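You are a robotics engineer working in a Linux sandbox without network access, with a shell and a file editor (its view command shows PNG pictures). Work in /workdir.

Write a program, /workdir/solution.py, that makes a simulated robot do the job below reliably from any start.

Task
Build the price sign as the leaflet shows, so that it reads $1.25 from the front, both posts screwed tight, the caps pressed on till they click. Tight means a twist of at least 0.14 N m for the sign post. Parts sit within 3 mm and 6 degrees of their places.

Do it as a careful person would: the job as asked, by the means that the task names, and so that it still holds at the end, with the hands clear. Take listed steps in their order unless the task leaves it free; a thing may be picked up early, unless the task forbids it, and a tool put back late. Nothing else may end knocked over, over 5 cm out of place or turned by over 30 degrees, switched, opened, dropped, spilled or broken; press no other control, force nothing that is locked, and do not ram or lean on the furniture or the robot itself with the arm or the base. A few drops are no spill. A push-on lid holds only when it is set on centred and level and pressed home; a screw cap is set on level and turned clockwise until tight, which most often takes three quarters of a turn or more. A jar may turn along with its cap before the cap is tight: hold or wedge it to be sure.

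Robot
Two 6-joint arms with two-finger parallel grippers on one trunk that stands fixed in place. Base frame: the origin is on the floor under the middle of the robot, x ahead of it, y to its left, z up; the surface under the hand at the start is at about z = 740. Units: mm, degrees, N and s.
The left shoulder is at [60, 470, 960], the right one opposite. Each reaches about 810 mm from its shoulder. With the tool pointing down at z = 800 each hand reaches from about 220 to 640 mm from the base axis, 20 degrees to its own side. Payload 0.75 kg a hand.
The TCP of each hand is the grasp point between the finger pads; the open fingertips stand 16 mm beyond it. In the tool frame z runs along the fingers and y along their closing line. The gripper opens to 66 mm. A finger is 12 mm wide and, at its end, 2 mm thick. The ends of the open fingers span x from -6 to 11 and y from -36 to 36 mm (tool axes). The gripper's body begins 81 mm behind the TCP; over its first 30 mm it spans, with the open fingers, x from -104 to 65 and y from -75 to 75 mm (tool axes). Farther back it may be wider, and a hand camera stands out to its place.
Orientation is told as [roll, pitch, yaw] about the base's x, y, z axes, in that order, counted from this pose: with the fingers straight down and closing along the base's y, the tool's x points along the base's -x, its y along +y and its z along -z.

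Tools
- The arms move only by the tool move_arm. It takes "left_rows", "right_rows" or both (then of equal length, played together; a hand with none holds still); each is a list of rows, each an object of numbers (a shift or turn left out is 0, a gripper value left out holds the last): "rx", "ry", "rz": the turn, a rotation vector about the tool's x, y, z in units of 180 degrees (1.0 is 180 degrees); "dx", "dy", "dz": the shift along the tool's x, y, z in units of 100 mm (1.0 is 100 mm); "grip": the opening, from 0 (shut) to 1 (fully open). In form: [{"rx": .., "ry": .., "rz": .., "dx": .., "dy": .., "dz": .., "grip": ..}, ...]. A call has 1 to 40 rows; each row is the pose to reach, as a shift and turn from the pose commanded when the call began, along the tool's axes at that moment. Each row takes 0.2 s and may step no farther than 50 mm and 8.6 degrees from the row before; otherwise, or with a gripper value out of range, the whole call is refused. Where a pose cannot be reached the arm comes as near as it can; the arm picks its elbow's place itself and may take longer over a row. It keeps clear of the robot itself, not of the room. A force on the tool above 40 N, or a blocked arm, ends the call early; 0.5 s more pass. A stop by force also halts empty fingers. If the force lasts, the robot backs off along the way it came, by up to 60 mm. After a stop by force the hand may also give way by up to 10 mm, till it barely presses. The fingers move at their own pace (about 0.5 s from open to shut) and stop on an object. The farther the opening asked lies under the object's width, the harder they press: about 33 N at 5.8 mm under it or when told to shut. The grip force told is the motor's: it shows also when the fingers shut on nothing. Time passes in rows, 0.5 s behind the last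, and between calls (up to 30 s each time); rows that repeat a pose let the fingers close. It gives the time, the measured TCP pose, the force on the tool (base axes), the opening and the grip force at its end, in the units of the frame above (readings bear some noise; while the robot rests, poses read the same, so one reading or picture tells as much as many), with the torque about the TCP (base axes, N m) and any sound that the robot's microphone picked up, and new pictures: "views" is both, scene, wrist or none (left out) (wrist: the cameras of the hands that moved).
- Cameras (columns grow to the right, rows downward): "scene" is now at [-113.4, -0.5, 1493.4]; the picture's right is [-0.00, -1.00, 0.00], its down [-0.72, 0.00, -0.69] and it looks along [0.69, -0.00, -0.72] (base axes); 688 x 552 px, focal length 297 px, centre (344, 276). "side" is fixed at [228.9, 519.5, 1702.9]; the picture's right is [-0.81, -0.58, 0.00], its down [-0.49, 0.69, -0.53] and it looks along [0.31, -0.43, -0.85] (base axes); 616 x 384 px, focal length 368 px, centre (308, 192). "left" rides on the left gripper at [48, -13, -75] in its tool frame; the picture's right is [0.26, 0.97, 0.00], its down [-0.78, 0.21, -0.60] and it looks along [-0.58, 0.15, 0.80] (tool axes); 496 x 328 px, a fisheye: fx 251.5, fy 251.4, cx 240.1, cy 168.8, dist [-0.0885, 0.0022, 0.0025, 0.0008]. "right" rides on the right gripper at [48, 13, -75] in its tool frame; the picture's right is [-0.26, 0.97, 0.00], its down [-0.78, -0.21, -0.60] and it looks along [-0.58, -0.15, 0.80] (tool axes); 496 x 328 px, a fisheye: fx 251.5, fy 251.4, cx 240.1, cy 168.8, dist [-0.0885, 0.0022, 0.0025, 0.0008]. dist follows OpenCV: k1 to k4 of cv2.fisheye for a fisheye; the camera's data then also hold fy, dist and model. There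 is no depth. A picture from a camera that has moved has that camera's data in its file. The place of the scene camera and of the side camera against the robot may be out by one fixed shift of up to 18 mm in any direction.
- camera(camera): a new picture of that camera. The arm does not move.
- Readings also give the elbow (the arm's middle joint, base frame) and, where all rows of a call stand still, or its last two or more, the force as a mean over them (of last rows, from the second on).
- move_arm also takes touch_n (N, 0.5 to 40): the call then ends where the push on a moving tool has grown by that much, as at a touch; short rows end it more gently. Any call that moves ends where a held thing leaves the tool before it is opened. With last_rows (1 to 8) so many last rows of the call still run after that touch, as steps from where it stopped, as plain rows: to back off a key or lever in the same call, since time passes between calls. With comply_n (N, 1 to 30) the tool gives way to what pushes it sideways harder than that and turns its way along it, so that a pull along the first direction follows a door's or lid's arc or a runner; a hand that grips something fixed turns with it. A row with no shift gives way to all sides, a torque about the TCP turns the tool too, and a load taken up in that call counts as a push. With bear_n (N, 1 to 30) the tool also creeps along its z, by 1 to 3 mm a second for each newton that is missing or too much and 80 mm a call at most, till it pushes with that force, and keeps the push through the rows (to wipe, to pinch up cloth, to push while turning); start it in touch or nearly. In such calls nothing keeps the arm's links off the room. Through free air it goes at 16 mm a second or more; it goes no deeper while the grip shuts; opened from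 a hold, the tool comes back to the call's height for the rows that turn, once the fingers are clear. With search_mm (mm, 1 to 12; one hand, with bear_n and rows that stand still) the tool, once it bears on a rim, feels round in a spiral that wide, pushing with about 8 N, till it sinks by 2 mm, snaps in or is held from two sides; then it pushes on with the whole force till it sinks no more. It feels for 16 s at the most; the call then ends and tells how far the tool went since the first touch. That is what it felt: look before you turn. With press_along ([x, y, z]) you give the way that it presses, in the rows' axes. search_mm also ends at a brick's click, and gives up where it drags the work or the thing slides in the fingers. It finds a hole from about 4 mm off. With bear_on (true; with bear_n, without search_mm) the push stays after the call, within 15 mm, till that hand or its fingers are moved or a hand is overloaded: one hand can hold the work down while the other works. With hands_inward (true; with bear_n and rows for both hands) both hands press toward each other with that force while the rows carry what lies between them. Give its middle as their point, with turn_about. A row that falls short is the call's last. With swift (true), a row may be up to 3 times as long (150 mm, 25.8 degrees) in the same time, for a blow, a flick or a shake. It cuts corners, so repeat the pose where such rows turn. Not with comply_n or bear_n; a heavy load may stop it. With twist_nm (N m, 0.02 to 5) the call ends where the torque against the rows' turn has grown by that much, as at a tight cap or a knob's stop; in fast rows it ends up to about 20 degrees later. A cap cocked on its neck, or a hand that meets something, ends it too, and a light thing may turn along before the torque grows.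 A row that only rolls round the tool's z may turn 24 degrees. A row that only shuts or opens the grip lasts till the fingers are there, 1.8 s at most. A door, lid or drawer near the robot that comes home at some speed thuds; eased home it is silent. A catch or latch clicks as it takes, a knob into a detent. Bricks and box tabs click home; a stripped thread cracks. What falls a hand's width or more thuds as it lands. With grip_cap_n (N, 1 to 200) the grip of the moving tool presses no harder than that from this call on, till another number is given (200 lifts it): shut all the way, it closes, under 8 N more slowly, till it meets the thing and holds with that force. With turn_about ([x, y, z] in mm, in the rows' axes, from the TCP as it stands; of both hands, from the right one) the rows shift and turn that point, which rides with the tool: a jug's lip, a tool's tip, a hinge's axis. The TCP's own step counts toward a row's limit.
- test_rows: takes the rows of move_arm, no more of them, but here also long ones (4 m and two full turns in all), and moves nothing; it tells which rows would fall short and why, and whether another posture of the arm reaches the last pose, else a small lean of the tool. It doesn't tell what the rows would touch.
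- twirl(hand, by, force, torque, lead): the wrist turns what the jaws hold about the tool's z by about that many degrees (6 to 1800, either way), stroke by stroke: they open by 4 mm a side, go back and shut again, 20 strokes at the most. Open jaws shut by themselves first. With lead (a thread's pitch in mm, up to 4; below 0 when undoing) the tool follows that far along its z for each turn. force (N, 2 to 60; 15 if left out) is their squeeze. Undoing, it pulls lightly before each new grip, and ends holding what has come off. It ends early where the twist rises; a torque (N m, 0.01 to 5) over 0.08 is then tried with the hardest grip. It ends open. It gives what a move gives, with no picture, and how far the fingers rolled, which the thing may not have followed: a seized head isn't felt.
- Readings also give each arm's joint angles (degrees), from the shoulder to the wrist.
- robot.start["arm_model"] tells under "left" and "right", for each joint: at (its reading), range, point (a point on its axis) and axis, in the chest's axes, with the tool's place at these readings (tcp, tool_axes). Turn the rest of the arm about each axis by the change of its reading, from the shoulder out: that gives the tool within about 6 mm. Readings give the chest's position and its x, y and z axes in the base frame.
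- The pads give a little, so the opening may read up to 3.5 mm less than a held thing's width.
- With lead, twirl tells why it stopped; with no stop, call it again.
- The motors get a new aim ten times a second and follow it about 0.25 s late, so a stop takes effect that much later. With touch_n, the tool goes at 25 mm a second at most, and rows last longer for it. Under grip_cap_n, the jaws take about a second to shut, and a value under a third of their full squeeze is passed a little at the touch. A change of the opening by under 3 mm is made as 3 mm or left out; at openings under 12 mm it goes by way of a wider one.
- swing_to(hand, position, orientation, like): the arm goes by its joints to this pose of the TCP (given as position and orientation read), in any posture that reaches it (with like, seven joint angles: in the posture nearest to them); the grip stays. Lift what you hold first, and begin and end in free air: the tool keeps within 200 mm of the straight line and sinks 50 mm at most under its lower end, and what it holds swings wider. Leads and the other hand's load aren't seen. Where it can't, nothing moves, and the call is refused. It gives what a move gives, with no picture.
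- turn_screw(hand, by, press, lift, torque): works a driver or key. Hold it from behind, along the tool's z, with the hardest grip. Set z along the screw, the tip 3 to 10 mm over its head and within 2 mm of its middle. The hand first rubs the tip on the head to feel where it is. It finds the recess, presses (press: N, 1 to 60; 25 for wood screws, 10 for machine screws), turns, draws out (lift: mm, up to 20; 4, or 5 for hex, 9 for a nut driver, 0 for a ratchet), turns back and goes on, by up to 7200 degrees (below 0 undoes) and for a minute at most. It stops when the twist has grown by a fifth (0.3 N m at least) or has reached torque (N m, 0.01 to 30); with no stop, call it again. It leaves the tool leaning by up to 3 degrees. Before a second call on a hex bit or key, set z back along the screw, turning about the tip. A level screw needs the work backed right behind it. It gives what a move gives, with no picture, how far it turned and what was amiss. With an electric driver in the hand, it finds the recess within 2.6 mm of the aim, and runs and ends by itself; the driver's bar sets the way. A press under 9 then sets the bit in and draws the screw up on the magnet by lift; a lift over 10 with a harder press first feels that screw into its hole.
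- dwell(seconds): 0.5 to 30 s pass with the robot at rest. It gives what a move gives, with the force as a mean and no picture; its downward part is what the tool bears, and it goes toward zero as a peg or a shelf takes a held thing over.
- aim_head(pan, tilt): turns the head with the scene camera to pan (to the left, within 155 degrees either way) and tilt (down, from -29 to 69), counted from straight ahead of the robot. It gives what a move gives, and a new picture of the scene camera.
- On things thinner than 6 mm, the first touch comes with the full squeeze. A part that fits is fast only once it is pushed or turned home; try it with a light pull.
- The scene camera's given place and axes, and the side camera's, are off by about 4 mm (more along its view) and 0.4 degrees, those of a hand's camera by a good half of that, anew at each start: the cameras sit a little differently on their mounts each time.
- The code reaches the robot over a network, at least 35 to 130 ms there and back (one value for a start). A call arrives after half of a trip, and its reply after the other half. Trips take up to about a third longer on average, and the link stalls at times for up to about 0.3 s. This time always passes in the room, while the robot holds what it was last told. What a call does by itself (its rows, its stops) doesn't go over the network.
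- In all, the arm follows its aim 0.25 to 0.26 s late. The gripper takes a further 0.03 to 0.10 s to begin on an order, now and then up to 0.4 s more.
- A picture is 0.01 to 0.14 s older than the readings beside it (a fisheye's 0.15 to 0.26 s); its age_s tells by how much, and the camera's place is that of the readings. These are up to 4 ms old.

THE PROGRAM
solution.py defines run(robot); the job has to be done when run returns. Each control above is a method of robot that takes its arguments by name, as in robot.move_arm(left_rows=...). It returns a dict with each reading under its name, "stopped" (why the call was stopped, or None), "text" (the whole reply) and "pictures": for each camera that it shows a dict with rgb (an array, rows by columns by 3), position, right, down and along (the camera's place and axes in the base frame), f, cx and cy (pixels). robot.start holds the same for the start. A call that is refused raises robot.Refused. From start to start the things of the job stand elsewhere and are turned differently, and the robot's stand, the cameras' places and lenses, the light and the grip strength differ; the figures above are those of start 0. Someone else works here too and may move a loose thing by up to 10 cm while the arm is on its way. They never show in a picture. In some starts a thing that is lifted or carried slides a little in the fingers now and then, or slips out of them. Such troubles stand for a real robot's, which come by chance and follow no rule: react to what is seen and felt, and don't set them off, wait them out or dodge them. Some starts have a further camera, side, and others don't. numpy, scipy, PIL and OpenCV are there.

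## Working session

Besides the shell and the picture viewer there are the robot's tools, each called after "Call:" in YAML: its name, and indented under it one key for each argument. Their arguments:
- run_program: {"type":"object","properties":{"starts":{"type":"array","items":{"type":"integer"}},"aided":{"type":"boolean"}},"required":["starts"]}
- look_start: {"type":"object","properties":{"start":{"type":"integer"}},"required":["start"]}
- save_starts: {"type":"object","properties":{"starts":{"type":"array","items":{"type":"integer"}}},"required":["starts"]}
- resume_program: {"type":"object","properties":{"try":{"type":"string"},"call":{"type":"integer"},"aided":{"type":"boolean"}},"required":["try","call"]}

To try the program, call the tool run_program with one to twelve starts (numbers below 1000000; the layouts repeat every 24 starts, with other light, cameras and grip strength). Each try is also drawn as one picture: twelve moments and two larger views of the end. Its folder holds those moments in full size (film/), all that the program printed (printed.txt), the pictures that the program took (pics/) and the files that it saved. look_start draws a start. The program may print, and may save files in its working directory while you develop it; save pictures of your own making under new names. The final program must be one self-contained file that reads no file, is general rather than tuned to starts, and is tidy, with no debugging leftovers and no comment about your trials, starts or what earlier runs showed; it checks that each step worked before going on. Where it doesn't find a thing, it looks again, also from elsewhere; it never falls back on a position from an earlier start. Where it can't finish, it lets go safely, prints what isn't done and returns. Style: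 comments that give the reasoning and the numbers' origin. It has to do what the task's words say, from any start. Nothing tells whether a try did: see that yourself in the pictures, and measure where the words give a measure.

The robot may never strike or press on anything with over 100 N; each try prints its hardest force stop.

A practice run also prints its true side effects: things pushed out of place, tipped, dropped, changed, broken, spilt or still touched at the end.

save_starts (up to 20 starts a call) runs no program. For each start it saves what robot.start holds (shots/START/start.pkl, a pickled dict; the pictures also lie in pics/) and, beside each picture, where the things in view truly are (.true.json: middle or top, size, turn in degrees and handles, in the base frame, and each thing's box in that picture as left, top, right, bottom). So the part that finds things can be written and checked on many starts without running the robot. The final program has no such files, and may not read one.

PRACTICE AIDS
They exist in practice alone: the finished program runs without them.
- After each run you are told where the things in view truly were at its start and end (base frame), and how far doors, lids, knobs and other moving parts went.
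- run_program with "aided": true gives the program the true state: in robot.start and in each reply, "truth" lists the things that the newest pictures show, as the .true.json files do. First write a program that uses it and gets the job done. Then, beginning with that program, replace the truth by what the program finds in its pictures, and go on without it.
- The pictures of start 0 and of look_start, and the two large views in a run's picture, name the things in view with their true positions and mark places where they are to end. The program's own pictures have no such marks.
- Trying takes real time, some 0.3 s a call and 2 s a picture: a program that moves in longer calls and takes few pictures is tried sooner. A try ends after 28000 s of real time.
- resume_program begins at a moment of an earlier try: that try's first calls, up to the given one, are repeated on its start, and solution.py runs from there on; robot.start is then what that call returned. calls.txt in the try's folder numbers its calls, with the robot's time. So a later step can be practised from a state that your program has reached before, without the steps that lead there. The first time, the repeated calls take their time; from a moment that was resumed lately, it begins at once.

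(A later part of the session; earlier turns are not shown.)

```bash
cd /workdir && cat src/m_build.py src/n_job.py
```

```text
# ---------------------------------------------------------------------------
# The leaflet's steps. Each can be called again after a mishap and goes on from what has been done.
# ---------------------------------------------------------------------------

POST_SEAT, POST_LOOSE = 16.2, 5.1  # the foot's height when screwed down, and how much higher it stands before
TILE_SLOT_DEPTH, CARD_SLOT_DEPTH = 14.0, 11.0
ROLL_FROM, ROLL_TO = 160.0, -164.0  # the left wrist's range for a clockwise stroke
THREAD = 1440.0  # degrees from the first turn to the seat
TIGHT = 0.23  # N m; with the joints' friction a loose post reads up to 0.21, a tight one 0.27 and more
PARKING = {True: (380, 400), False: (300, -20)}  # where round and other things are set down within reach


class Building(Fitting):
    def __init__(self, robot):
        super().__init__(robot)
        self.base, self.tiles = None, {}
        self.chosen, self.turned, self.snapped = {}, collections.Counter(), {}

    def pick(self, kind, x):
        """Which of two equal parts goes to the stud at x: the nearer one."""
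        free = [body for body in self.all(kind) if body not in self.chosen.values()]
        if (kind, x) not in self.chosen:
            self.chosen[kind, x] = min(free, key=lambda body: (body.lost, length(gap(self.base.pose, body.pose)[:2])))
        return self.chosen[kind, x]

    def fetch_for(self, part, seat, errand):
        arm, grip, place = self.fetch(part, errand, footprint(self.base), PARKING[part.kind in ROUND])
        seat.spin_like(place)
        return arm, grip

    def roll(self, arm, to, **options):
        """Rolls the wrist alone to a joint angle."""
        by = ROLL_SIGN[arm.hand] * (to - arm.q[5])
        count = int(abs(by) / 22) + 1
        return self.play(arm, [arm.command @ pose(R=rot_z(by * (i + 1) / count)) for i in range(count)], **options)

    def wind_back(self, arm, seat, hold):
        """Spins a post's seat, so that a tool at hold on the post has a whole stroke ahead of it."""
        q = arm.aim(seat.pose(POST_LOOSE) @ hold)
        if q is None:
            raise Stuck("the stud is out of reach")
        seat.place = seat.place @ pose(R=rot_z(-ROLL_SIGN[arm.hand] * (ROLL_FROM - q[5])))

    def post_seat(self, x):
        return Seat(self.base, (x, STUD_Y, POST_SEAT), STUD_TOP - POST_SEAT)

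    def mount_post(self, x):
        post, seat, arm, grip = self.pick("post", x), self.post_seat(x), self.left, GRIPS["post"][0]
        if post.parent is self.base:
            self.wind_back(arm, seat, grip.place)
            post.place = pose(post.place[:3, 3], seat.place[:3, :3])
            self.close_in(arm, post, grip)
        else:
            errand = Errand(spun("post", seat.pose(POST_LOOSE)), 35, ("left",), lambda grip: grip.pitch == 0)
            arm, grip = self.fetch_for(post, seat, errand)
            self.wind_back(arm, seat, inverse(post.place))
            self.bring(arm, seat)
            self.enter(arm, seat, seat.entry, 5)
            self.slide(arm, self.tool_for(arm, seat.pose(POST_LOOSE - 1)), 25, free=False)
            self.turned[post] = 0
        self.screw_down(arm, post, seat, grip)

    def screw_down(self, arm, post, seat, grip):
        """Strokes of the wrist, until the twist rises where the thread should end, and at once again in a new grip."""
        stops = 0
        for _ in range(16):
            if arm.held is None:
                self.clasp(arm, grip, "post")
                arm.held, arm.hold = post, grip
                self.belief.attach(post, arm)
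            # A post that is off the wrist's axis would be levered; it is taken anew instead.
            if length(post.place[:2, 2]) < np.radians(2.0) and length(carry(post.place, UP * 50)[:2]) < 2.5:
                start, stopped = arm.q[5], self.roll(arm, ROLL_TO, twist_nm=0.1)
                stroke = (start - arm.q[5]) * (1 if self.holds(arm) else 0.5)  # it may have rolled out of the pads
                self.turned[post] += stroke
                stops = (stops if stroke < 90 else 0) + 1 if self.holds(arm) and "torque" in (stopped or "") else 0
            self.relax(arm)
            height = np.clip(seat.miss(post)[2], 0, POST_LOOSE)
            self.let_go(arm, grip.opening)
            self.belief.put(post, self.base, seat.place @ pose(UP * height), sigmas((0.25, 0.25, 1.0), (0.3, 0.3, 0)))
            self.belief.loosen(self.base, on_table(self.base, 0.4, 0.2))
            if stops >= (2 if self.turned[post] > THREAD - 300 else 4) or self.turned[post] > 2 * THREAD:
                break
            self.roll(arm, ROLL_FROM)
            self.confirm(post, arm, self.other(arm))
            self.steer(arm, post.pose @ grip.place, 1.0, 1.0)
        self.back_off(arm, 80)  # if it is not down, the tightening will tell

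    def tighten(self, x):
        """The pads slip on the post's middle at about the twist that is asked; on its foot they bear twice that."""
        post = self.pick("post", x)
        for _ in range(3):
            arm, grip = self.foot_grip(post)
            self.close_in(arm, post, grip)
            hold = inverse(post.pose) @ arm.pose

            def sweep(*angles):
                return [arm.aim(post.pose @ pose(R=rot_z(-angle)) @ hold) for angle in angles]

            self.clasp(arm, grip, "post's foot")
            self.follow(arm, sweep(*range(4, 29, 4)), 50, free=False)
            tight = self.reply[arm.hand + "_torque"][2] > TIGHT and arm.opening > grip.width - 5
            self.relax(arm)
            self.grip(arm, grip.opening)
            self.belief.loosen(self.base, on_table(self.base, 3.0, 1.5))
            self.back_off(arm, 65)
            self.confirm(post, arm)
            if tight and post.place[2, 3] < POST_SEAT + 2:
                self.belief.pin(post, self.post_seat(x).place, sigmas(0.2, (0.1, 0.1, 0)))
                return
        self.mount_post(x)
        raise Stuck("the post does not get tight")

    def foot_grip(self, post):
        options = []
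        for arm, yaw, pitch in itertools.product(self.arms.values(), range(0, 360, 15), (45, 52, 59)):
            grip = Grip((0, 0, 24), yaw, pitch, 3, 26, 22, 0)
            tools = [post.pose @ pose(R=rot_z(-angle)) @ grip.place for angle in (0, 15, 30)]
            ease = self.ease(arm, tools, self.obstacles(arm, [post], other_arm=False), grip.opening)
            if ease is not None and self.ease_of_taking(arm, post, post.pose, grip) is not None:
                options.append((ease - abs(arm.aim(tools[1], 1)[3]) / 40, arm, grip))
        if not options:
            raise Stuck("no hand reaches the post's foot")
        return max(options, key=lambda option: option[0])[1:]

    def rail_task(self, kind):
        rest = POST_FOOT if kind == "tile rail" else POST_SHOULDER
        seat = Seat(self.base, (0, STUD_Y, POST_SEAT + rest), POST_TOP - rest, (-STUD_X, STUD_X))
        return seat, Errand(spun(kind, seat.pose()), seat.entry + 22, suits=lambda grip: abs(grip.point[0]) <= 20)

    def gather_rail(self, kind):
        """Brings a far rail within reach while there is still room to move it."""
        rail, errand = self.all(kind)[0], self.rail_task(kind)[1]
        for _ in range(2):
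            if isinstance(rail.parent, Arm) or self.plan(rail, errand) is None:
                self.relocate(rail, footprint(self.base), PARKING[False], errand)

    def placed(self, part, seat):
        """Whether a part that an earlier try has left in its seat is home; if not, it is taken out again."""
        if part.parent is not seat.parent:
            return False
        seat.spin_like(part.pose)
        self.peer(seat.pose()[:3, 3], [])
        home = self.is_home(part, seat)
        if home:
            self.fix_in(part, seat)
        return home

    def hang_rail(self, kind):
        rail, (seat, errand) = self.all(kind)[0], self.rail_task(kind)
        if self.placed(rail, seat):
            return
        arm, grip = self.fetch_for(rail, seat, errand)
        # The holding hand's camera sees the end that lies ahead of it; the other hand watches the end behind.
        self.bring(arm, seat, (STUD_X * np.sign(grip.place[0, 0]), 0, 0))
        self.enter(arm, seat, seat.entry, 5)
        if kind == "tile rail":
            shoulder = POST_SHOULDER - POST_FOOT
            self.slide(arm, self.tool_for(arm, seat.pose(shoulder + HOVER)), 40, free=False)
            self.enter(arm, seat, shoulder, 5)
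        self.slide(arm, self.tool_for(arm, seat.pose(-1.5)), 40, free=False)
        self.leave(arm, seat, grip.opening, 45)
        self.settle(rail, seat)

    def slot_in(self, kind, x, depth, ends=(0.0,)):
        """A seat in a rail that faces the front, whichever way round the rail hangs."""
        rail = self.all(kind)[0]
        seat = Seat(rail, (x, 0, RAIL_HEIGHT[kind] - depth), depth, ends)
        seat.place = pose(R=rot_z(180 * round(yaw_of(rail.place) / 180))) @ seat.place
        return seat

    def slot_tile(self, sign, x):
        tile, seat = self.tiles[sign], self.slot_in("tile rail", x, TILE_SLOT_DEPTH)
        if self.placed(tile, seat):
            return
        arm, grip = self.fetch_for(tile, seat, Errand([seat.pose(seat.entry + 8)], 15, ("right",), play=0))
        # The slot is only 1 mm longer than the tile, so a corner goes in first, a little short of the slot's end.
        # The lean also keeps the tile off its neighbour on the way down.
        lean = pose((-0.3, -0.3, 0), rot_y(4))
        self.bring(arm, seat, lean=lean)
        self.enter(arm, seat, seat.entry, 7, lean)
        self.leave(arm, seat, grip.width + 4, 35)
        self.settle(tile, seat)

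    def press_cap(self, x):
        cap, rest = self.pick("cap", x), POST_SHOULDER + RAIL_HEIGHT["grooved rail"]
        seat = Seat(self.pick("post", x), (0, 0, rest), POST_TOP - rest)
        if cap.parent is not seat.parent:
            arm, grip = self.fetch_for(cap, seat, Errand(spun("cap", seat.pose(1)), 32))
            self.bring(arm, seat)
            self.enter(arm, seat, seat.entry, 4)
            clicks = self.clicks
            self.slide(arm, self.tool_for(arm, seat.pose(1.5)), 25, free=False)
            self.press(arm, 36)
            self.snapped[cap] = self.clicks > clicks
            self.leave(arm, seat, grip.opening, 40)
        # The cap may have slid up between the pads; on its top the fingers can press as hard as the arm may.
        for _ in range(2):
            self.snapped[cap] = self.snapped[cap] or self.press_on(cap, 0, 51)
        # One that is down after these pushes has clicked unheard.
        seat.spin_like(cap.pose)
        if not self.is_home(cap, seat) and not self.snapped[cap]:
            raise Stuck("the cap does not click on")

    def slot_header(self):
        card, seat = self.all("header card")[0], self.slot_in("grooved rail", 0, CARD_SLOT_DEPTH, (-50, 50))
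        if self.placed(card, seat):
            return
        arm, grip = self.fetch_for(card, seat, Errand([seat.pose(3)], 25))
        self.bring(arm, seat, (50 * np.sign(grip.place[0, 0]), 0, 0))
        self.enter(arm, seat, seat.entry, 6)
        self.slide(arm, self.tool_for(arm, seat.pose(0)), 25, free=False)
        self.leave(arm, seat, grip.opening, 40)
        self.settle(card, seat)

    def slot_foot_card(self):
        """Upright over this slot the gripper's bar would meet the header. So the card goes in leaning forward,
        as far as the slot's mouth lets it; then the front finger tips it up, and it drops."""
        card, lean, depth = self.all("foot card")[0], pose(R=rot_x(18.5)), 3.5
        seat = Seat(self.base, (0, FOOT_SLOT_Y, BASE_TOP - CARD_SLOT_DEPTH), CARD_SLOT_DEPTH)
        if self.placed(card, seat):
            return
        arm, grip = self.fetch_for(card, seat, Errand([seat.pose(seat.entry - depth) @ lean], 25))
        self.bring(arm, seat, lean=lean)
        self.enter(arm, seat, seat.entry, depth, lean)
        # Opened to 13 mm and leaning by 26 degrees, the front tip pushes 1 mm past upright and the rear finger is clear.
        tips = carry(inverse(card.place), (PAD_MIDDLE, 0, FINGERTIP))[2]
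        tipped = self.tool_for(arm, seat.pose(seat.entry - 2.5) @ pose((0, 4.8, tips), rot_x(26)) @ pose(-tips * UP))
        arm.held = None
        self.rest_in(card, seat)
        self.slide(arm, tipped, 20, 13, free=False)
        self.back_off(arm, 40)
        self.grip(arm, FULL_OPENING)
        self.settle(card, seat)


# ---------------------------------------------------------------------------
# The job: the steps in the leaflet's order, each tried again after a mishap.
# ---------------------------------------------------------------------------

KIT = ("rack", "stand", "base", "tile rail", "grooved rail", "cap", "cap", "post", "post")
TRIES = 6


class Job(Building):
    def steps(self):
        yield "finding the parts", self.survey
        yield "bringing the base within reach", lambda: self.place_base(self.base)
        for side, x in (("right", STUD_X), ("left", -STUD_X)):
            yield "screwing on the %s post" % side, functools.partial(self.mount_post, x)
        for side, x in (("right", STUD_X), ("left", -STUD_X)):
            yield "tightening the %s post" % side, functools.partial(self.tighten, x)
        yield "the tile rail", functools.partial(self.hang_rail, "tile rail")
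        yield "bringing the grooved rail within reach", functools.partial(self.gather_rail, "grooved rail")
        for sign, x in zip(PRICE, SLOT_X):
            yield "the tile '%s'" % sign, functools.partial(self.slot_tile, sign, x)
        yield "the grooved rail", functools.partial(self.hang_rail, "grooved rail")
        for side, x in (("right", STUD_X), ("left", -STUD_X)):
            yield "the %s cap" % side, functools.partial(self.press_cap, x)
        yield "the header card", self.slot_header
        yield "the foot card", self.slot_foot_card

    def survey(self):
        if self.base is None:
            for arm in self.arms.values():
                self.swing(arm, REST[arm.hand])
                self.calibrate_camera(arm)
            self.call("aim_head", pan=0, tilt=48)
            for kind in KIT:
                self.expect(kind)
            self.base = self.all("base")[0]
        self.find(24)
        lost = sorted({body.kind for body in self.bodies if body.lost})
        if lost:
            raise Stuck("not found: " + ", ".join(lost))
        self.tiles = self.read_tiles(self.all("rack")[0])

    def get_clear(self):
        """After a mishap: notes what has slipped out, and takes both hands away from what they were at."""
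        for arm in self.arms.values():
            if arm.held is not None and not self.holds(arm):
                part, arm.held = arm.held, None
                self.belief.attach(part, None)
                part.lost = True
            if arm.held is not None:
                self.lift(arm)
            elif self.room(arm, arm.q, self.obstacles(arm, other_arm=False), 15) < 15:
                self.back_off(arm, 60)

    def attempt(self, name, step):
        for tries in range(TRIES):
            try:
                if tries:
                    self.get_clear()
                    self.look(*self.arms.values())
                if self.base is not None:
                    self.views = self.views if tries else []
                    self.find(14 if tries else 5)
                step()
                return True
            except (Stuck, self.robot.Refused) as trouble:
                print("%s: %s" % (name, trouble))
        return False

    def finish(self):
        """Sets down what is still held and takes the hands clear."""
        for arm in self.arms.values():
            try:
                self.get_clear()
                if arm.held is not None:
                    self.relocate(arm.held, footprint(self.base), PARKING[False])
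                self.withdraw(arm)
            except (Stuck, self.robot.Refused) as trouble:
                print("while clearing the hands: %s" % trouble)

    def work(self):
        steps = list(self.steps())
        while steps and self.attempt(*steps[0]):
            steps.pop(0)
        self.finish()
        print("Not done: " + ", ".join(name for name, _ in steps) if steps else "The sign is built and reads " + PRICE)


def run(robot):
    Job(robot).work()
```

```bash
cd /workdir && cat src/i_finding.py
```

```text
# ---------------------------------------------------------------------------
# Finding things: colours say where a thing may be, its edges whether it is there.
# ---------------------------------------------------------------------------

# The table between the robot's deck, the leaflets, the neighbouring kit and the wall.
TABLE_GRID = np.array(list(itertools.product(np.arange(205, 745, 4.0), np.arange(-480, 700, 4.0), [TABLE])))


def likeness(view, camera):
    """For each stuff a picture that tells from 0 to 1 how much a pixel looks like it.
    Colours count against the table's, which takes out the light's strength and cast."""
    pixels = view.project(carry(inverse(camera.pose), TABLE_GRID[::23]))
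    u, v = np.round(pixels[view.sees(pixels)]).astype(int).T
    smooth = cv2.GaussianBlur(view.rgb, (0, 0), 0.8) + 8
    table = smooth[v, u][smooth[v, u, 0] > 1.1 * smooth[v, u, 2]]  # wood is the only large thing redder than blue
    r, g, b = np.log(smooth / (np.median(table, 0) if len(table) else 128)).transpose(2, 0, 1)
    blue, red, yellow = ramp(b - r, 0.65, 0.95), ramp(r - g, 0.25, 0.55), ramp(g - b, 0.3, 0.6)
    grey = np.maximum(ramp(b - r, 0.1, 0.25) * ramp(-r, 0.1, 0.3), ramp(-g, 0.55, 0.85))
    return {BLUE: blue, RED: red, YELLOW: yellow, WHITE: ramp(b, 0.2, 0.4) * (1 - blue), DARK: grey * (1 - blue) * (1 - red)}


def covered(view, camera, small, large):
    """The pixels on which these solids are seen, with a margin."""
    mask, back = np.zeros((view.height, view.width), np.uint8), inverse(camera.pose)
    for shape, place in small:
        points = carry(back @ place, shape.skin)
        points = points[unit(points)[:, 2] > 0.3]
        if len(points):
            cv2.fillConvexPoly(mask, cv2.convexHull(np.round(view.project(points)).astype(np.int32)), 1)
    rows, columns = np.mgrid[0:view.height:4, 0:view.width:4]
    far = view.rays(np.c_[columns.ravel(), rows.ravel()] + 1.5) * 2000
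    for shape, place in large:
        there = inverse(back @ place)
        hidden = shape.hides(there[:3, 3], carry(there, far), 0).reshape(rows.shape)
        mask |= np.kron(hidden, np.ones((4, 4), np.uint8))[:view.height, :view.width]
    return (cv2.dilate(mask, np.ones((5, 5), np.uint8)) > 0) | ~view.usable


UNSEEN = 0.3  # what a hidden point counts, between the 0 of a wrong look and the 1 of the right one


def peaks(scores, places, most):
    """The best few (score, place) that lie apart."""
    found = []
    while len(found) < most and scores.max(initial=0) > 0.42:
        found.append((scores.max(), places[scores.argmax()]))
        scores = np.where(length(places - found[-1][1]) < 25, 0, scores)
    return found


def colour_sightings(view, camera, like, hidden, points, rests, grid, most):
    """The few (score, pose) at which a thing's points fall best on its colour. rests are the ways in which
    it may lie at the origin, grid the places to try."""
    back = inverse(camera.pose)
    image = cv2.GaussianBlur(np.where(hidden, UNSEEN, like).astype(np.float32), (0, 0), 0.8)
    wide = cv2.dilate(image, np.ones((7, 7), np.uint8))

    def values(image, P):
        P = carry(back, P)
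        return np.where(P[..., 2] > 20, view.sample(image, view.project(P)), UNSEEN).mean(1)

    found, kept = [], []
    for rest in rests:
        turned = carry(rest, points)
        places = grid[np.concatenate([values(wide, part[:, None] + turned[:6]) > 0.5 for part in np.array_split(grid, 4)])]
        if len(places):
            places = places[::len(places) // 8000 + 1]
            found += [(score, shifted(rest, at)) for score, at in peaks(values(image, places[:, None] + turned), places, most)]
    for score, place in sorted(found, key=lambda item: -item[0]):
        if len(kept) < most and all(length(carry(place, points) - carry(other, points)).mean() > 12 for _, other in kept):
            kept.append((score, place))
    return kept


def post_sightings(view, camera, hidden, grid, most):
    """Chrome has no colour of its own: the few (score, pose) at which a post's sides fall best on edges."""
    level = np.log(cv2.GaussianBlur(view.rgb, (0, 0), 0.7) + 12)
    du, dv = (cv2.Sobel(level, cv2.CV_32F, *order, scale=1 / 8) for order in ((1, 0), (0, 1)))
    # For each of twelve directions, where an edge runs that way rather than across it.
    edges = np.array([cv2.dilate(ramp(length(c * du + s * dv) - 1.5 * length(c * dv - s * du), 0.005, 0.04), np.ones((2, 2)))
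                      for c, s in zip(np.cos(np.arange(12) * np.pi / 12), np.sin(np.arange(12) * np.pi / 12))])
    edges[:, hidden] = UNSEEN
    back = inverse(camera.pose)
    grid = grid[view.sees(view.project(carry(back, grid + 20 * UP))) & (carry(back, grid)[:, 2] > 20)]
    side, scores = unit(np.cross(UP, grid - camera.pose[:3, 3])), np.zeros(len(grid))
    rows = SHAPES["post"].rounds[::4, 2:4]
    for radius, z in rows:
        ends = [view.project(carry(back, grid + s * radius * side + z * UP)) for s in (-1, 1)]
        direction = np.round(np.arctan2(*(ends[1] - ends[0]).T[::-1]) * 12 / np.pi).astype(int) % 12
        for u, v in (np.ceil(end).astype(int).T for end in ends):
            scores += edges[direction, v.clip(0, view.height - 1), u.clip(0, view.width - 1)] / (2 * len(rows))
    return [(score, pose(at)) for score, at in peaks(scores, grid, most)]


def scattered(points):
    return np.random.default_rng(0).permutation(points)[:90]


def turns(angles, rest=pose()):
    return [pose(R=rot_z(angle)) @ rest for angle in angles]


# For each kind: its stuff, points that show this stuff, and how it may stand on the table.
# The rack and the stand, which face the robot, are known by the plain rims of the tiles and of the red card in them.
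LOOKS = {
    "rack": (YELLOW, scattered([np.add(at, (0.84 * x, -3, z)) for kind, at in CONTENTS["rack"]
                                for x in (SHAPES[kind].low[0], SHAPES[kind].high[0]) for z in range(18, 72, 9)]),
             turns(range(-130, -49, 4))),
    "stand": (RED, scattered([(x, 20, z) for x in range(-88, 89, 11)
                              for z in (21 if abs(x) > 70 else 74 - 14 * (x / 95) ** 2, 81 - 14 * (x / 95) ** 2)]),
              turns(range(-130, -49, 8))),
    "base": (BLUE, scattered(SHAPES["base"].skin * 0.96), turns(range(0, 180, 4))),
    "tile rail": (DARK, scattered(SHAPES["tile rail"].skin * (1, 0.8, 0.9)), turns(range(0, 180, 3))),
    "grooved rail": (DARK, scattered(SHAPES["grooved rail"].skin * (1, 0.8, 0.9)), turns(range(0, 180, 3))),
    "cap": (RED, scattered(SHAPES["cap"].skin * 0.8), turns([0])),
    "post": (CHROME, None, None),
}
# The stuffs for which each kind could be taken.
MISTAKEN = {"base": (DARK,), "rack": (DARK,), "stand": (DARK,), "tile rail": (DARK, CHROME),
            "grooved rail": (DARK, CHROME), "tile": (YELLOW, DARK, CHROME), "point tile": (YELLOW, DARK, CHROME),
            "cap": (RED,), "header card": (RED, WHITE, DARK), "foot card": (WHITE, DARK), "post": ()}
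# Slots that tell the base's front from its back, and the tile rail from the grooved one: points in the
# slots, and the steps from there to points that are plain on either.
MARKS = {"base": ([(x, FOOT_SLOT_Y, BASE_TOP - 1) for x in range(-14, 15, 4)], [(0, -2 * FOOT_SLOT_Y, 0)]),
         "tile rail": ([(x, 0, 19) for x in (-86, -80, -74, -4, 4, 74, 80, 86)], [(0, -7.5, 1), (0, 7.5, 1)])}


def in_sight(view, camera, points, hiders):
    """The pixels of points in the room, and which of them the picture shows."""
    P = carry(inverse(camera.pose), points)
    pixels = view.project(P)
    seen = (P[:, 2] > 5) & view.sees(pixels)
    for shape, place in hiders:
        back = inverse(place)
        seen[seen] = ~shape.hides(carry(back, camera.pose[:3, 3]), carry(back, points[seen]), 0.5)
    return pixels, seen


def slot_contrast(view, camera, kind, place, hiders):
    """How much darker, as a logarithm, a base's or rail's marks are than plain; None if they are hidden."""
    points, steps = MARKS["base" if kind == "base" else "tile rail"]
    points = np.add(points, (0, 0, 2 * (kind == "grooved rail")))
    levels, seen = [], True
    for step in [(0, 0, 0)] + steps:
        pixels, shown = in_sight(view, camera, carry(place, points + step), hiders)
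        levels.append(np.log(view.sample(view.rgb, pixels[None])[0].mean(1) + 8))
        seen = seen & shown
    return float(np.mean((np.mean(levels[1:], 0) - levels[0])[seen])) if np.sum(seen) >= 4 else None


# The middle lines of the price's characters, in mm on a tile's face.
STROKES = {"$": [(7, 11), (4, 16), (-3, 16), (-7, 11), (-5, 5), (5, -5), (7, -11), (3, -16), (-4, -16), (-7, -11)],
           "1": [(-4, 12), (3, 17), (3, -18)],
           "2": [(-7, 10), (-4, 17), (3, 17), (7, 11), (5, 3), (-6, -13), (-7, -17), (8, -17)],
           "5": [(7, 17), (-6, 17), (-6, 1), (0, 5), (6, 1), (7, -10), (3, -17), (-3, -17), (-7, -10)]}


def read_tile(view, camera, tile, hiders):
    """How well a tile's face matches each character; nothing if the face is hidden."""
    x, z = np.meshgrid(np.arange(-16, 17.0), np.arange(69, 13, -1.0))
    points = carry(tile.pose, np.c_[x.ravel(), np.full(x.size, -TILE_THICK / 2), z.ravel()])
    pixels, seen = in_sight(view, camera, points, hiders)
    if seen.mean() < 0.95:
        return {}
    level = np.log(view.sample(view.rgb, pixels.reshape(*x.shape, 2))[..., 0] + 8)
    ink, scores = (np.percentile(level, 85, axis=1, keepdims=True) - level).astype(np.float32), {}
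    for sign, stroke in STROKES.items():
        glyph = cv2.polylines(np.zeros((48, 26), np.float32), [np.array(stroke) * (1, -1) + (13, 24)], False, 1, 3)
        scores[sign] = cv2.matchTemplate(ink, cv2.GaussianBlur(glyph, (0, 0), 1.3), cv2.TM_CCOEFF_NORMED).max()
    return scores


STATION_HEIGHT = 995.0  # the fingers then pass 90 mm above the tallest loose thing
SWEEP = [np.array([x, y, TABLE]) for x in (540.0, 360.0) for y in (300.0, 100.0, -100.0, -300.0, 500.0)]


class Finding(Room):
    def __init__(self, robot):
        super().__init__(robot)
        self.head, self.views = None, []

    def expect(self, kind):
        """A thing of the kit that is yet to be found."""
        body = self.add(kind, pose(), np.zeros(6))
        body.lost = True
        for part, at in CONTENTS.get(kind, ()):
            self.add(part, pose(at), sigmas((2, 1, 0.6) if kind == "stand" else (0.5, 0.4, 0.3), (1.5, 0.4, 0.5)), body)
        return body

    def overview(self):
        view = View(self.robot.camera(camera="scene")["pictures"]["scene"])
        if self.head is None:
            self.head = self.belief.add(Body("camera", view.given), sigmas(9.0, 0.4))
        return view, self.head

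    def lay(self, body, place, shift, angle):
        """The body lies on the table at place, give or take so many mm and degrees."""
        self.belief.put(body, None, place, np.zeros(6))
        self.belief.loosen(body, on_table(body, shift, angle))

    def sightings(self, body, view, camera):
        stuff, points, rests = LOOKS[body.kind]
        known = [other for other in self.bodies if not other.missing]
        small = [(other.shape, other.pose) for other in known if stuff in MISTAKEN[other.kind]]
        small += [solid for arm in self.arms.values() if arm is not camera.parent for solid in arm.solids()]
        hidden = covered(view, camera, small, FIXTURES + [(NEIGHBOUR_KIT, rack.pose) for rack in known if rack.kind == "rack"])
        if stuff == CHROME:
            grid = TABLE_GRID
            for other in known:
                at, shape = carry(inverse(other.pose), grid), other.shape
                grid = grid[np.any((at < shape.low - 9) | (at > shape.high + 9), 1)]
            return post_sightings(view, camera, hidden, grid, 8)
        view.likeness = view.likeness or likeness(view, camera)
        return colour_sightings(view, camera, view.likeness[stuff], hidden, points, rests, TABLE_GRID, 5)

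    def search(self, body, view, camera):
        """Looks for a lost body all over one picture."""
        hiders, shape = self.hiders(camera, body, True), FILLED.get(body.kind)
        old, finds = (body.parent, body.place), []
        facing = body.pose[:3, 0] if self.riders(body) else None
        for score, place in self.sightings(body, view, camera):
            self.lay(body, place, *((15.0, 6.0) if body.kind == "stand" else (5.0, 3.0)))
            match = self.belief.match(view, camera, body, hiders, shape=shape)
            # A far cap is too small for its edges to tell; chrome, which has only edges, must show them well.
            share = match.share if match else score * (body.kind == "cap")
            if share > (0.76 if body.kind == "post" else 0.5) and share + score > 1.1:
                place = place @ nudge(match.moved) if match else place
                if body.kind == "base" and facing is not None:  # what is built on it may hide its slot
                    place = place @ pose(R=rot_z(180 * (place[:3, 0] @ facing < 0)))
                else:
                    place = self.made_out(body, place, view, camera, hiders)
                finds += [] if place is None else [(share + score, place)]
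        if not finds:
            self.belief.put(body, *old, sigmas(3.0, 3.0))
            body.lost = True
            return False
        place = max(finds, key=lambda find: find[0])[1]
        body.place, body.checked = place, False
        self.lay(body, standing(*place[:2, 3], yaw_of(place)), 10.0 + length(place[:3, 3] - camera.pose[:3, 3]) / 200, 2.5)
        match = self.belief.match(view, camera, body, hiders, shape=shape)
        if match and match.share > 0.5:
            self.belief.accept(match, camera, body)
        return True

    def made_out(self, body, place, view, camera, hiders):
        """The pose of a find, a base's turned to have its slot in front; None if the find stands in another thing
        or is the other rail."""
        others = [(other.shape, other.pose) for other in self.bodies if not other.missing and not other.rides_on(body)]
        if clearance([(body.shape, place)], others, 1) < -4:
            return None
        if body.kind != "base" and not body.kind.endswith("rail"):
            return place
        contrast = slot_contrast(view, camera, body.kind, place, hiders)
        if contrast is None:
            return None
        if body.kind == "base":
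            return place @ pose(R=rot_z(180 * (contrast < 0))) if abs(contrast) > 0.15 else None
        # The tile rail's slots are darker by 0.7 and more; the grooved rail is plain there to within 0.1.
        return place if (contrast > 0.35) == (body.kind == "tile rail") else None

    def review(self, views):
        """Fits all that the pictures (view, camera) show, and notes which loose things are no longer where they were.
        Gives for each body in view the best share of its outline that was found."""
        shares, plain = {}, set()
        for view, camera in views:
            for body, match in self.study(view, camera).items():
                shares[body] = max(match.share, shares.get(body, 0.0))
                plain |= {body} if len(match.outline.pixels) > (18 if body.kind == "cap" else 45) else set()
        for body in plain:
            body.checked |= shares[body] > (0.68 if body.kind == "post" else 0.55)
            vouched = any(shares[other] > 0.6 for other in plain if other.rides_on(body))
            if body.parent is None and shares[body] < (0.25 if body.checked else 0.42) and not vouched:
                body.lost = True
        return shares

    def look(self, *arms):
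        self.call("dwell", seconds=0.5)  # the pictures are a quarter of a second old
        self.views = [(self.picture(arm), arm.camera) for arm in arms]
        return self.review(self.views)

    def search_all(self, views):
        for kind in LOOKS:
            for body in self.all(kind):
                # The red card would pass for a cap.
                if body.lost and not (kind == "cap" and self.all("stand")[0].lost):
                    any(self.search(body, *view) for view in views)

    def peer(self, point, tried, yaws=range(-120, 121, 30)):
        """Looks down on a point between a hand's fingers, from a place that is not among those tried for it."""
        options = []
        for arm, yaw, ahead in itertools.product(self.arms.values(), yaws, (140, 70, 200)):
            at = point[:2] - ahead * rot_z(yaw)[:2, 0]
            for height in (STATION_HEIGHT, STATION_HEIGHT + 60):
                q = arm.aim(pose((*at, height), tool_axes(yaw)), 1)
                new = min([length(at - old) for aim, old in tried if length(aim - point) < 60] + [160])
                if reserve(q) > 5 and new > 60:
                    cost = (np.abs(q - arm.q).max() / 90 + abs(ahead - 140) / 100 + (height - STATION_HEIGHT) / 50
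                            + 3 * bool(arm.held) - new / 60)
                    options.append((cost, at, arm, q))
        for _, at, arm, q in sorted(options, key=lambda option: option[0]):
            if self.room(arm, q, self.obstacles(arm, other_arm=False), 25) >= 25:
                tried.append((point, at))
                self.travel(arm, q, None if arm.held else FULL_OPENING)
                return self.look(arm)
        self.views = []
        return {}

    def find(self, patience):
        """Looks from ever more places until all loose things are found and have been seen from close by."""
        tried, swept, misses, overviewed = [], [], collections.Counter(), False
        for _ in range(patience):
            self.search_all(self.views)
            doubtful = [body for body in self.bodies if body.parent is None and (body.lost or not body.checked)]
            if not doubtful:
                return
            # Posts first, since the arms keep clear only of those that they know.
            body = min(doubtful, key=lambda body: (body.lost, body.kind != "post"))
            if not body.lost:
                share = self.peer(body.pose[:3, 3], tried).get(body, 0.0)
                misses[body] += 1
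                if not body.checked and misses[body] % 3 == 0:
                    body.checked, body.lost = share > 0.5, share <= 0.5
            elif not overviewed:
                for arm in self.arms.values():
                    self.withdraw(arm)
                self.views, overviewed = [self.overview()], True
            else:
                # Where it was seen last, then ever farther from there.
                last = body.pose[:3, 3] * (1, 1, 0) + TABLE * UP
                points = SWEEP + [last] * int(last[0] > 0)
                swept.append(min(points, key=lambda point: length(point - last) * (last[0] > 0)
                                 + 250 * sum(length(point - old) < 1 for old in swept)))
                self.peer(swept[-1], tried)

    def read_tiles(self, rack):
        """The tile for each character of the price."""
        tiles, tried, read = self.all("tile"), [], {}
        for x in (0, -50, 50, 0, -50, 50):
            facing = int(yaw_of(rack.pose)) + 90
            shares = self.peer(carry(rack.pose, (x, 30, 0)), tried, (facing, facing - 20, facing + 20))
            for (view, camera), tile in itertools.product(self.views, tiles):
                scores = read_tile(view, camera, tile, self.hiders(camera, tile)) if shares.get(tile, 0) > 0.6 else {}
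                sign = max(scores, key=scores.get, default=None)
                # The right character matches by about 0.9, the most similar wrong one by 0.75.
                if sign and scores[sign] > read.get(sign, (0.82, None))[0]:
                    read[sign] = scores[sign], tile
            if len({tile for _, tile in read.values()}) == len(STROKES):
                return {".": self.all("point tile")[0], **{sign: tile for sign, (_, tile) in read.items()}}
        raise Stuck("the tiles cannot be read")
```

```bash
cd /workdir && cat src/k_site.py; cat t77.py; cat /tmp/p1.py; cat t73.py t74.py ed.py
```

```text
# ---------------------------------------------------------------------------
# Bringing the base to where both arms can work on it. It is too wide for the fingers,
# so it is slid over the table by its studs.
# ---------------------------------------------------------------------------

# The left arm must stand upright over both studs, and the right one must face the slots.
SITE = (355.0, 118.0, -28.0)
STUDS = np.array([(-STUD_X, STUD_Y), (STUD_X, STUD_Y)])
BASE_HALF = np.array([132.0, 47.5])
FRICTION_RADIUS = 131.0  # the base rubs on its corners; this decides how it swings behind a stud
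SLIDING_FORCE = 9.0
REGRIP_COST, CLEARING_COST = 200.0, 700.0  # in mm of sliding


def on_base(states, points):
    """Where points of the base lie for each of its states (x, y, yaw)."""
    c, s = np.cos(np.radians(states[:, 2:3])), np.sin(np.radians(states[:, 2:3]))
    x, y = np.asarray(points, float).T
    return np.stack([states[:, 0:1] + c * x - s * y, states[:, 1:2] + s * x + c * y], -1)


def from_base(states, points):
    """For each state of the base, how far each point lies from it."""
    c, s = np.cos(np.radians(states[:, 2:3])), np.sin(np.radians(states[:, 2:3]))
    x, y = points[:, 0] - states[:, 0:1], points[:, 1] - states[:, 1:2]
    return np.hypot(np.maximum(np.abs(c * x + s * y) - BASE_HALF[0], 0),
                    np.maximum(np.abs(c * y - s * x) - BASE_HALF[1], 0))


BASE_CORNERS = BASE_HALF * [(1, 1), (1, -1), (-1, -1), (-1, 1)]


def site_reserve(states):
    """By how many mm a state of the base is within what the later steps need."""
    left = 578 - length(on_base(states, STUDS) - SHOULDER["left"][:2]).max(1)
    wrists = on_base(states, [(x, STUD_Y - 141) for x in SLOT_X[::4]])  # the right one's, pitched by 45 degrees
    right = 548 - length(wrists - SHOULDER["right"][:2]).max(1)  # the screwing draws the base up to 18 mm away
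    deck = on_base(states, BASE_CORNERS)[..., 0].min(1) - 200
    return np.min([left, right, deck, 2 * (20 - np.abs(wrap(states[:, 2] - SITE[2])))], 0)


def slides():
    """Short pulls at either stud: the stud, the pull's length, and, in the base's frame,
    the base's step (x, y, yaw) and the force that it takes (x, y)."""
    found = []
    for stud, reach, angle in itertools.product((0, 1), (24.0, 9.0), np.radians(COMPASS)):
        across = np.array([-STUDS[stud, 1], STUDS[stud, 0]])
        pull = reach * np.array([np.cos(angle), np.sin(angle)])
        # Dry friction: the base turns by the pull's moment over the friction radius squared.
        force = np.linalg.solve(np.eye(2) + np.outer(across, across) / FRICTION_RADIUS ** 2, pull)
        yaw = np.degrees(across @ force / FRICTION_RADIUS ** 2)
        found.append((stud, reach, *(STUDS[stud] + pull - rot_z(yaw)[:2, :2] @ STUDS[stud]), yaw,
                      *(SLIDING_FORCE * force / np.hypot(length(force), across @ force / FRICTION_RADIUS))))
    return np.array(found)


SLIDES = slides()


def plan_slide(start, fixed, loose, barred):
    """A* over the base's states. loose lists (points, berth, is tall) of things that can be cleared away;
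    no stud can be taken near the points in barred. Gives the states, the slides between them,
    and the indices of the things in the way."""
    steps, first = SLIDES, np.array([start])
    berths = [min(berth, from_base(first, points).min() - 2) for points, berth, _ in loose]
    wall = min(12, from_base(first, fixed).min() - 2)
    deck = min(205, on_base(first, BASE_CORNERS)[..., 0].min() - 2)
    site = on_base(np.array([SITE]), STUDS)
    nodes = np.zeros((1000000, 9))  # x, y, yaw, stud, things hit (bits), cost, parent, is a goal, last slide
    nodes[0], count = (*start, -1, 0, 0, -1, 0, 0), 1
    cheapest = np.full((100, 100, 72, 2), np.inf)  # for cells of 10 mm and 5 degrees
    waiting, guesses = np.array([0]), np.zeros(1)
    while len(waiting) and count < len(nodes) - 300 * len(steps):
        order = np.argsort(guesses)
        now = min(300, np.sum(guesses <= guesses[order[0]] + 25))
        batch, waiting, guesses = waiting[order[:now]], waiting[order[now:]], guesses[order[now:]]
        if nodes[batch, 7].any():
            way = [nodes[batch[nodes[batch, 7] > 0][0]]]
            while way[0][6] >= 0:
                way.insert(0, nodes[int(way[0][6])])
            way = np.array(way)
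            return way[:, :3], steps[way[1:, 8].astype(int)], [i for i in range(len(loose)) if int(way[-1, 4]) >> i & 1]
        old, step = np.repeat(nodes[batch], len(steps), 0), np.tile(steps, (len(batch), 1))
        new = np.c_[on_base(nodes[batch], steps[:, 2:4]).reshape(-1, 2), old[:, 2] + step[:, 4], step[:, 0], old[:, 4:6],
                    np.repeat(batch, len(steps)), 0 * old[:, 0], np.tile(np.arange(len(steps)), len(batch))]
        held = np.where(step[:, :1] == 0, *on_base(new, STUDS).swapaxes(0, 1))
        reach = np.min([length(held - SHOULDER[hand][:2]) for hand in HANDS], 0)
        # The fingers have to be set anew for another stud, and also where the force takes another line.
        change = 1 - np.abs(np.sum(unit(step[:, 5:]) * unit(steps[old[:, 8].astype(int), 5:]), 1))
        new[:, 5] += (step[:, 1] * (1 + np.maximum(reach - 570, 0) / 60) + 2
                      + REGRIP_COST * np.where(old[:, 3] == step[:, 0], 0.6 * np.sqrt(np.abs(change)), 1))
        cells = np.ravel_multi_index(np.round(new[:, :4] / (10, 10, 5, 1)).astype(int).T, cheapest.shape, "wrap")
        corners = on_base(new, BASE_CORNERS)[..., 0]
        keep = ((new[:, 5] < cheapest.flat[cells] - 10) & (reach < 700) & (held[:, 0] > 245) & (corners.min(1) > deck)
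                & (corners.max(1) < 740))
        for point in barred:
            keep &= (old[:, 3] == step[:, 0]) | (length(held - point) > 60)
        keep[keep] = from_base(new[keep], fixed).min(1) > wall
        new, held, cells = new[keep], held[keep], cells[keep]
        studs, goal, hit = on_base(new, STUDS), site_reserve(new) > 8, new[:, 4].astype(int)
        for i, (points, berth, tall) in enumerate(loose):
            near = from_base(new, points).min(1) < np.where(goal, berth + 6, berths[i])
            if tall:  # in the way of the hand as well
                near |= np.where(goal, length(studs - points.mean(0)).min(1), length(held - points.mean(0))) < 80
            new[:, 5] += CLEARING_COST * (near & (hit >> i & 1 == 0))
            hit |= near.astype(int) << i
        new[:, 4], new[:, 7] = hit, goal
        order = np.argsort(new[:, 5])
        order = order[np.unique(cells[order], return_index=True)[1]]
        order = order[new[order, 5] < cheapest.flat[cells[order]] - 10]
        cheapest.flat[cells[order]] = new[order, 5]
        new, fresh = new[order], count + np.arange(len(order))
        nodes[fresh], count = new, count + len(order)
        # A degree of turn takes about 4 mm of pull.
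        ahead = np.maximum(1.3 * (length(studs[order] - site).max(1) - 25), 4.5 * (np.abs(wrap(new[:, 2] - SITE[2])) - 15))
        waiting, guesses = np.r_[waiting, fresh], np.r_[guesses, new[:, 5] + np.maximum(ahead, 0)]
    raise Stuck("the base has no way to its working place")


def thinned(points, cell=14.0):
    return points[np.unique(np.round(points / cell), axis=0, return_index=True)[1]]


class Siting(Handling):
    def place_base(self, base):
        barred, swept = [], footprint(base)
        for _ in range(30):
            loose = [body for body in self.bodies if body.parent is None and body.kind in GRIPS]
            if any(body.lost for body in (base, *loose)):
                raise Stuck("something is no longer where it was")
            things = [(thinned(footprint(body)), 24 if body.kind == "post" else 14, body.kind == "post") for body in loose]
            start = state_of(base.pose)
            if site_reserve(start[None])[0] > 0:
                return
            fixed = thinned(np.vstack([footprint(body) for body in self.all("rack", "stand")]), 25)
            studs = on_base(start[None], STUDS)[0]
            if barred and all(length(stud - barred).min() < 36 for stud in studs):
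                # Neither stud can be got at, and only the posts are tall enough to be the reason.
                barred = []
                self.clear_away(min(self.all("post"), key=lambda post: length(studs - post.pose[:2, 3]).min()), swept)
                continue
            states, steps, hit = plan_slide(start, fixed, things, barred)
            swept = thinned(on_base(states, base.shape.skin[:, :2]).reshape(-1, 2))
            if hit:
                self.clear_away(min((loose[i] for i in hit), key=lambda body: body.kind != "post"), swept)
            elif not self.pull(base, states, steps):
                barred.append(studs[int(steps[0, 0])])
        raise Stuck("the base does not come to its working place")

    def clear_away(self, part, swept):
        self.relocate(part, swept, (380, 400) if part.kind in ROUND else (300, -20))

    def stud_grip(self, base, places, steps):
        """The (number of steps, arm, grip) that gets the base farthest."""
        options = []
        for arm, yaw, pitch in itertools.product(self.arms.values(), range(0, 360, 15), (0, 20, 35, 48)):
            grip = Grip((*STUDS[int(steps[0, 0])], 25.5 + pitch / 40), yaw, pitch, 9 + pitch / 30, 7.6, 24, pitch / 20)
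            # Pulled along the pads rather than across them, the stud creeps by up to 13 % of the way.
            along = np.abs(steps[:, 5:] @ rot_z(yaw)[:2, 0]) / SLIDING_FORCE
            creep = np.cumsum(steps[:, 1] * 0.13 * np.maximum(along - 0.35, 0.03) / 0.55)
            path = [joints(arm.hand, places[0] @ grip.place)]
            for place in places[1:1 + np.sum(creep < 4)]:
                q = joints(arm.hand, place @ grip.place)
                if min(reserve(q), reserve(path[0])) < 4 or np.abs(q - path[-1]).max() > 45:
                    break
                path.append(q)
            if len(path) > 1:
                options.append((len(path) - grip.cost / 3 - creep[len(path) - 2] / 3 - abs(path[0][5]) / 300, path, arm, grip))
        best = (-99.0, 0, None, None)
        for score, path, arm, grip in sorted(options, key=lambda option: -option[0]):
            if score > best[0] and self.ease_of_taking(arm, base, base.pose, grip) is not None:
                obstacles = self.obstacles(arm, [base], other_arm=False)
                free = np.argmax([self.room(arm, q, obstacles, 12, 8) < 10 for q in path[1:]] + [True])
                if free and score + 1 + free - len(path) > best[0]:
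                    best = (score + 1 + free - len(path), free, arm, grip)
        return best[1:]

    def pull(self, base, states, steps):
        """Slides the base through as many of the states as one grip on a stud allows."""
        other = (steps[:, 0] != steps[0, 0]) | (np.abs(states[1:, 2] - states[0, 2]) > 75)
        steps = steps[:np.argmax(np.r_[other, True])]
        places = [standing(*state) for state in states[:len(steps) + 1]]
        count, arm, grip = self.stud_grip(base, places, steps)
        if arm is None:
            return False
        self.make_room(arm, [joints(arm.hand, place @ grip.place) for place in places[:count + 1]])
        self.close_in(arm, base, grip)
        self.clasp(arm, grip, "stud")
        seat, now = inverse(base.pose) @ arm.pose, base.pose @ inverse(places[0])
        effort, stopped = 1.0, None
        for i in list(range(count)) + [count - 1]:
            goal = now @ places[i + 1] @ seat
            q, force = arm.aim(goal), places[i][:3, :2] @ steps[i, 5:]
            stopped = q is None or self.follow(arm, [q], 70, push=effort * force, free=False)
            if stopped:
                break
            # The force is only known roughly: go by how far the hand is left behind.
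            strain = give(arm.hand, q, force) / np.sqrt(SOFTNESS)
            effort = np.clip(effort + 0.7 * ((q - arm.q) / np.sqrt(SOFTNESS)) @ strain / (strain @ strain), 0.3, 1.8)
        self.relax(arm)
        self.grip(arm, grip.opening)
        self.lay(base, standing(*state_of(arm.pose @ inverse(seat))), 8.0, 6.0)
        self.back_off(arm, 70)
        self.grip(arm, FULL_OPENING)
        self.confirm(base, arm)
        return True


# t77.py kind 'patch code' files : replay; true minus estimated held part against its target
exec(open('rp.py').read().split("if __name__")[0])
kind=sys.argv[1]; V=False; SHOW=[]; START=lambda R,a: None; exec(sys.argv[2]); files=sys.argv[3:] or sorted(glob.glob('seq/*.pk'))
TARGET={'header card':'grooved rail','foot card':'base','tile':'tile rail','point tile':'tile rail','post':'base','tile rail':'base','grooved rail':'base','cap':'grooved rail'}
ALL=[]; ims=[]
for f in files:
  for k,n0,n1,blob,calls in pickle.load(open(f,'rb')):
    if k!=kind or blob is None: continue
    R=dev_load(NoRobot(),zlib.decompress(blob)); arm=next(a for a in R.arms.values() if a.held); part=arm.held; tgt=R.all(TARGET[kind])[0]; E=[]; tr=[]; fresh=False; START(R,arm)
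    for name,kw,r,n in calls:
        if name!='camera':
            if 'left_position' in r: R.read(r)
            fresh=True; tr=[]; continue
        h=kw['camera']; a=R.arms[h]; view=View(pic(r['pictures'][h])); mask_fingers(view,a.camera.place,a.opening); tr+=r.get('truth') or []
        if fresh: R.belief.loosen(part,R.slack(part)/9); fresh=False
        out=R.study(view,a.camera)
        if V: print('   ',n,h[0],summary(out)[:150],f2(gap(pose(),part.place@arm.hold.place)))
        if n in SHOW: ims.append(dev_draw(view,[(m.outline,m.share>=SEEN) for m in out.values()]))
        c=[carry(b.pose,(b.shape.low+b.shape.high)/2) for b in (part,tgt)]
        t=[[np.array(t['centre']) for t in tr if t['name'].endswith(b.kind.split()[-1]) and length(np.array(t['centre'])-x)<25] for b,x in zip((part,tgt),c)]
        if t[0] and t[1] and a is not arm:
            E.append(((t[0][0]-t[1][0])-(c[0]-c[1]))@R.base.pose[:3,:3])
            if V: print('        err',E[-1])
    if len(E)>1: E=np.array(E[1:]); ALL.append(E.mean(0)); print(f[4:-3],n0,len(E),'mean',E.mean(0),'sd',E.std(0),'hand',f2(gap(pose(),part.place@arm.hold.place)),arm.hold.yaw,arm.hold.pitch)
print('rms',np.sqrt(np.mean(np.square(ALL),0)),'mean',np.mean(ALL,0))
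if ims: sheet(ims,2)
_sl=Room.slack
def slack(self,body):
    if isinstance(body.parent,Arm): return spread_about(inverse(body.place),sigmas((3,SY,3),(SR,6,SR)))
    return _sl(self,body)
Room.slack=slack
_sf=Shape.seen_from
def seen_from(self,eye):
    if self.edges.shape[0] and self in (SHAPES['header card'],SHAPES['foot card']):
        e=self.edges; s=unit(eye-e[:,:3]); keep=np.maximum((e[:,6:9]*s).sum(1),(e[:,9:12]*s).sum(1))>GR
        self.edges=e[keep]; out=_sf(self,eye); self.edges=e; return out
    return _sf(self,eye)
Shape.seen_from=seen_from
def START(R,arm):
    part,grip=arm.held,arm.hold; seat=part.place@grip.place
    ideal=pose((seat[0,3],0,seat[2,3]),rot_y(turn_of(seat[:3,:3])[1]))@inverse(grip.place)
    R.belief.put(part,arm,ideal,np.zeros(6)); R.belief.loosen(part,spread_about(grip.place,sigmas((1.6,PY,1.6),(PR,2.8,PR))))
exec(open('jb.py').read())
R=job_at(20,int(sys.argv[1]),int(sys.argv[2])); self=R; worker=R.left; arm=R.right
seat=Seat(R.base,(0,FOOT_SLOT_Y,BASE_TOP-CARD_SLOT_DEPTH),CARD_SLOT_DEPTH); lean=pose(R=rot_x(18.5))
goal=lambda h: R.tool_for(worker,seat.pose(seat.entry)@lean@pose(UP*h))
tools=[goal(10),goal(0)]; point=carry(seat.pose(seat.entry),(0,0,0))
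print('base',state_of(R.base.pose),'left q',worker.q,'point',point, 'tool',tools[0])
postures=[worker.aim(T,1) for T in tools]; busy=[s for q in postures for s in worker.solids(q,FULL_OPENING)]
print('cam in base frame',carry(inverse(R.base.pose),(tools[0]@worker.camera.place)[:3,3]))
print('room of worker',[R.room(worker,q,R.obstacles(worker,other_arm=False),30,3,load=False) for q in postures])
sight=unit((point-(tools[0]@worker.camera.place)[:3,3])*(1,1,0))
screens=busy+[(b.shape,b.pose) for b in R.bodies if b is not worker.held]
obst=R.obstacles(arm,other_arm=False); import collections; C=collections.Counter(); ok=[]
for yaw in range(0,360,15):
  for pitch in (20,35,50,62,72):
    for at in WATCHED_AT+((0,0,210),):
        q=arm.aim(pose(point,tool_axes(yaw,pitch))@pose(np.negative(at)),1)
        if reserve(q)<=3: C['reach']+=1; continue
        eye=(arm.pose_at(q)@arm.camera.place)[:3,3]; near=point+16*unit(eye-point)
        r1=R.room(arm,q,obst,25); r2=clearance(arm.solids(q),busy,30); h=any(s.hides(carry(inverse(T),eye),carry(inverse(T),[near]),2)[0] for s,T in screens)
        C[(r1>=25,r2>=30,not h)]+=1
        if r1>=20 and r2>=20 and not h: ok.append((yaw,pitch,at,round(r1),round(r2),carry(inverse(R.base.pose),eye).round()))
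print(C)
for o in ok[:40]: print(o)
exec(open('jb.py').read())
R=job_at(20,int(sys.argv[1]),int(sys.argv[2])); self=R; arm=R.right
print('base',state_of(R.base.pose),'errors',arm.errors[:6],arm.errors[24:30], 'site',site_reserve(state_of(R.base.pose)[None]))
for sign,x in zip(PRICE,SLOT_X):
    tile,seat=R.tiles[sign],R.slot_in('tile rail',x,TILE_SLOT_DEPTH)
    print(sign,tile.pose[:3,3].round())
    for g in GRIPS[tile.kind]:
        tool=seat.pose(seat.entry+8)@g.place; tools=[tool,shifted(tool,15*UP),tool@pose((0,0,-stand_off(tile.shape,g)+15))]
        qs=[arm.aim(T,1) for T in tools]; obs=R.obstacles(arm,[tile],other_arm=False)
        t2=tile.pose@g.approach; q2=[arm.aim(T,1) for T in (t2,t2@pose((0,0,-stand_off(tile.shape,g))),shifted(t2,25*UP))]
        print('  ',g.pitch,'take',R.ease_of_taking(arm,tile,tile.pose,g),[round(reserve(q)) for q in q2],None if q2[0] is None else q2[0].round(),round(clearance(arm.solids(q2[0],g.opening),obs,20),1) if q2[0] is not None else None,'| put',[round(reserve(q)) for q in qs],None if qs[0] is None else qs[0].round(),round(clearance(arm.solids(qs[0],g.width),obs,20),1) if qs[0] is not None else None)
def sub(f,a,b,n=1):
    f='/workdir/src/'+f if not f.startswith('/') else f
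    s=open(f).read(); assert s.count(a)==n,(f,a[:80],s.count(a)); open(f,'w').write(s.replace(a,b))
def cut(f,a,b,new):
    "replaces from the start of a up to (not including) b"
    f='/workdir/src/'+f; s=open(f).read(); assert s.count(a)==1,(f,a,s.count(a)); i=s.index(a); j=s.index(b,i+1) if b else len(s); open(f,'w').write(s[:i]+new+s[j:])
```

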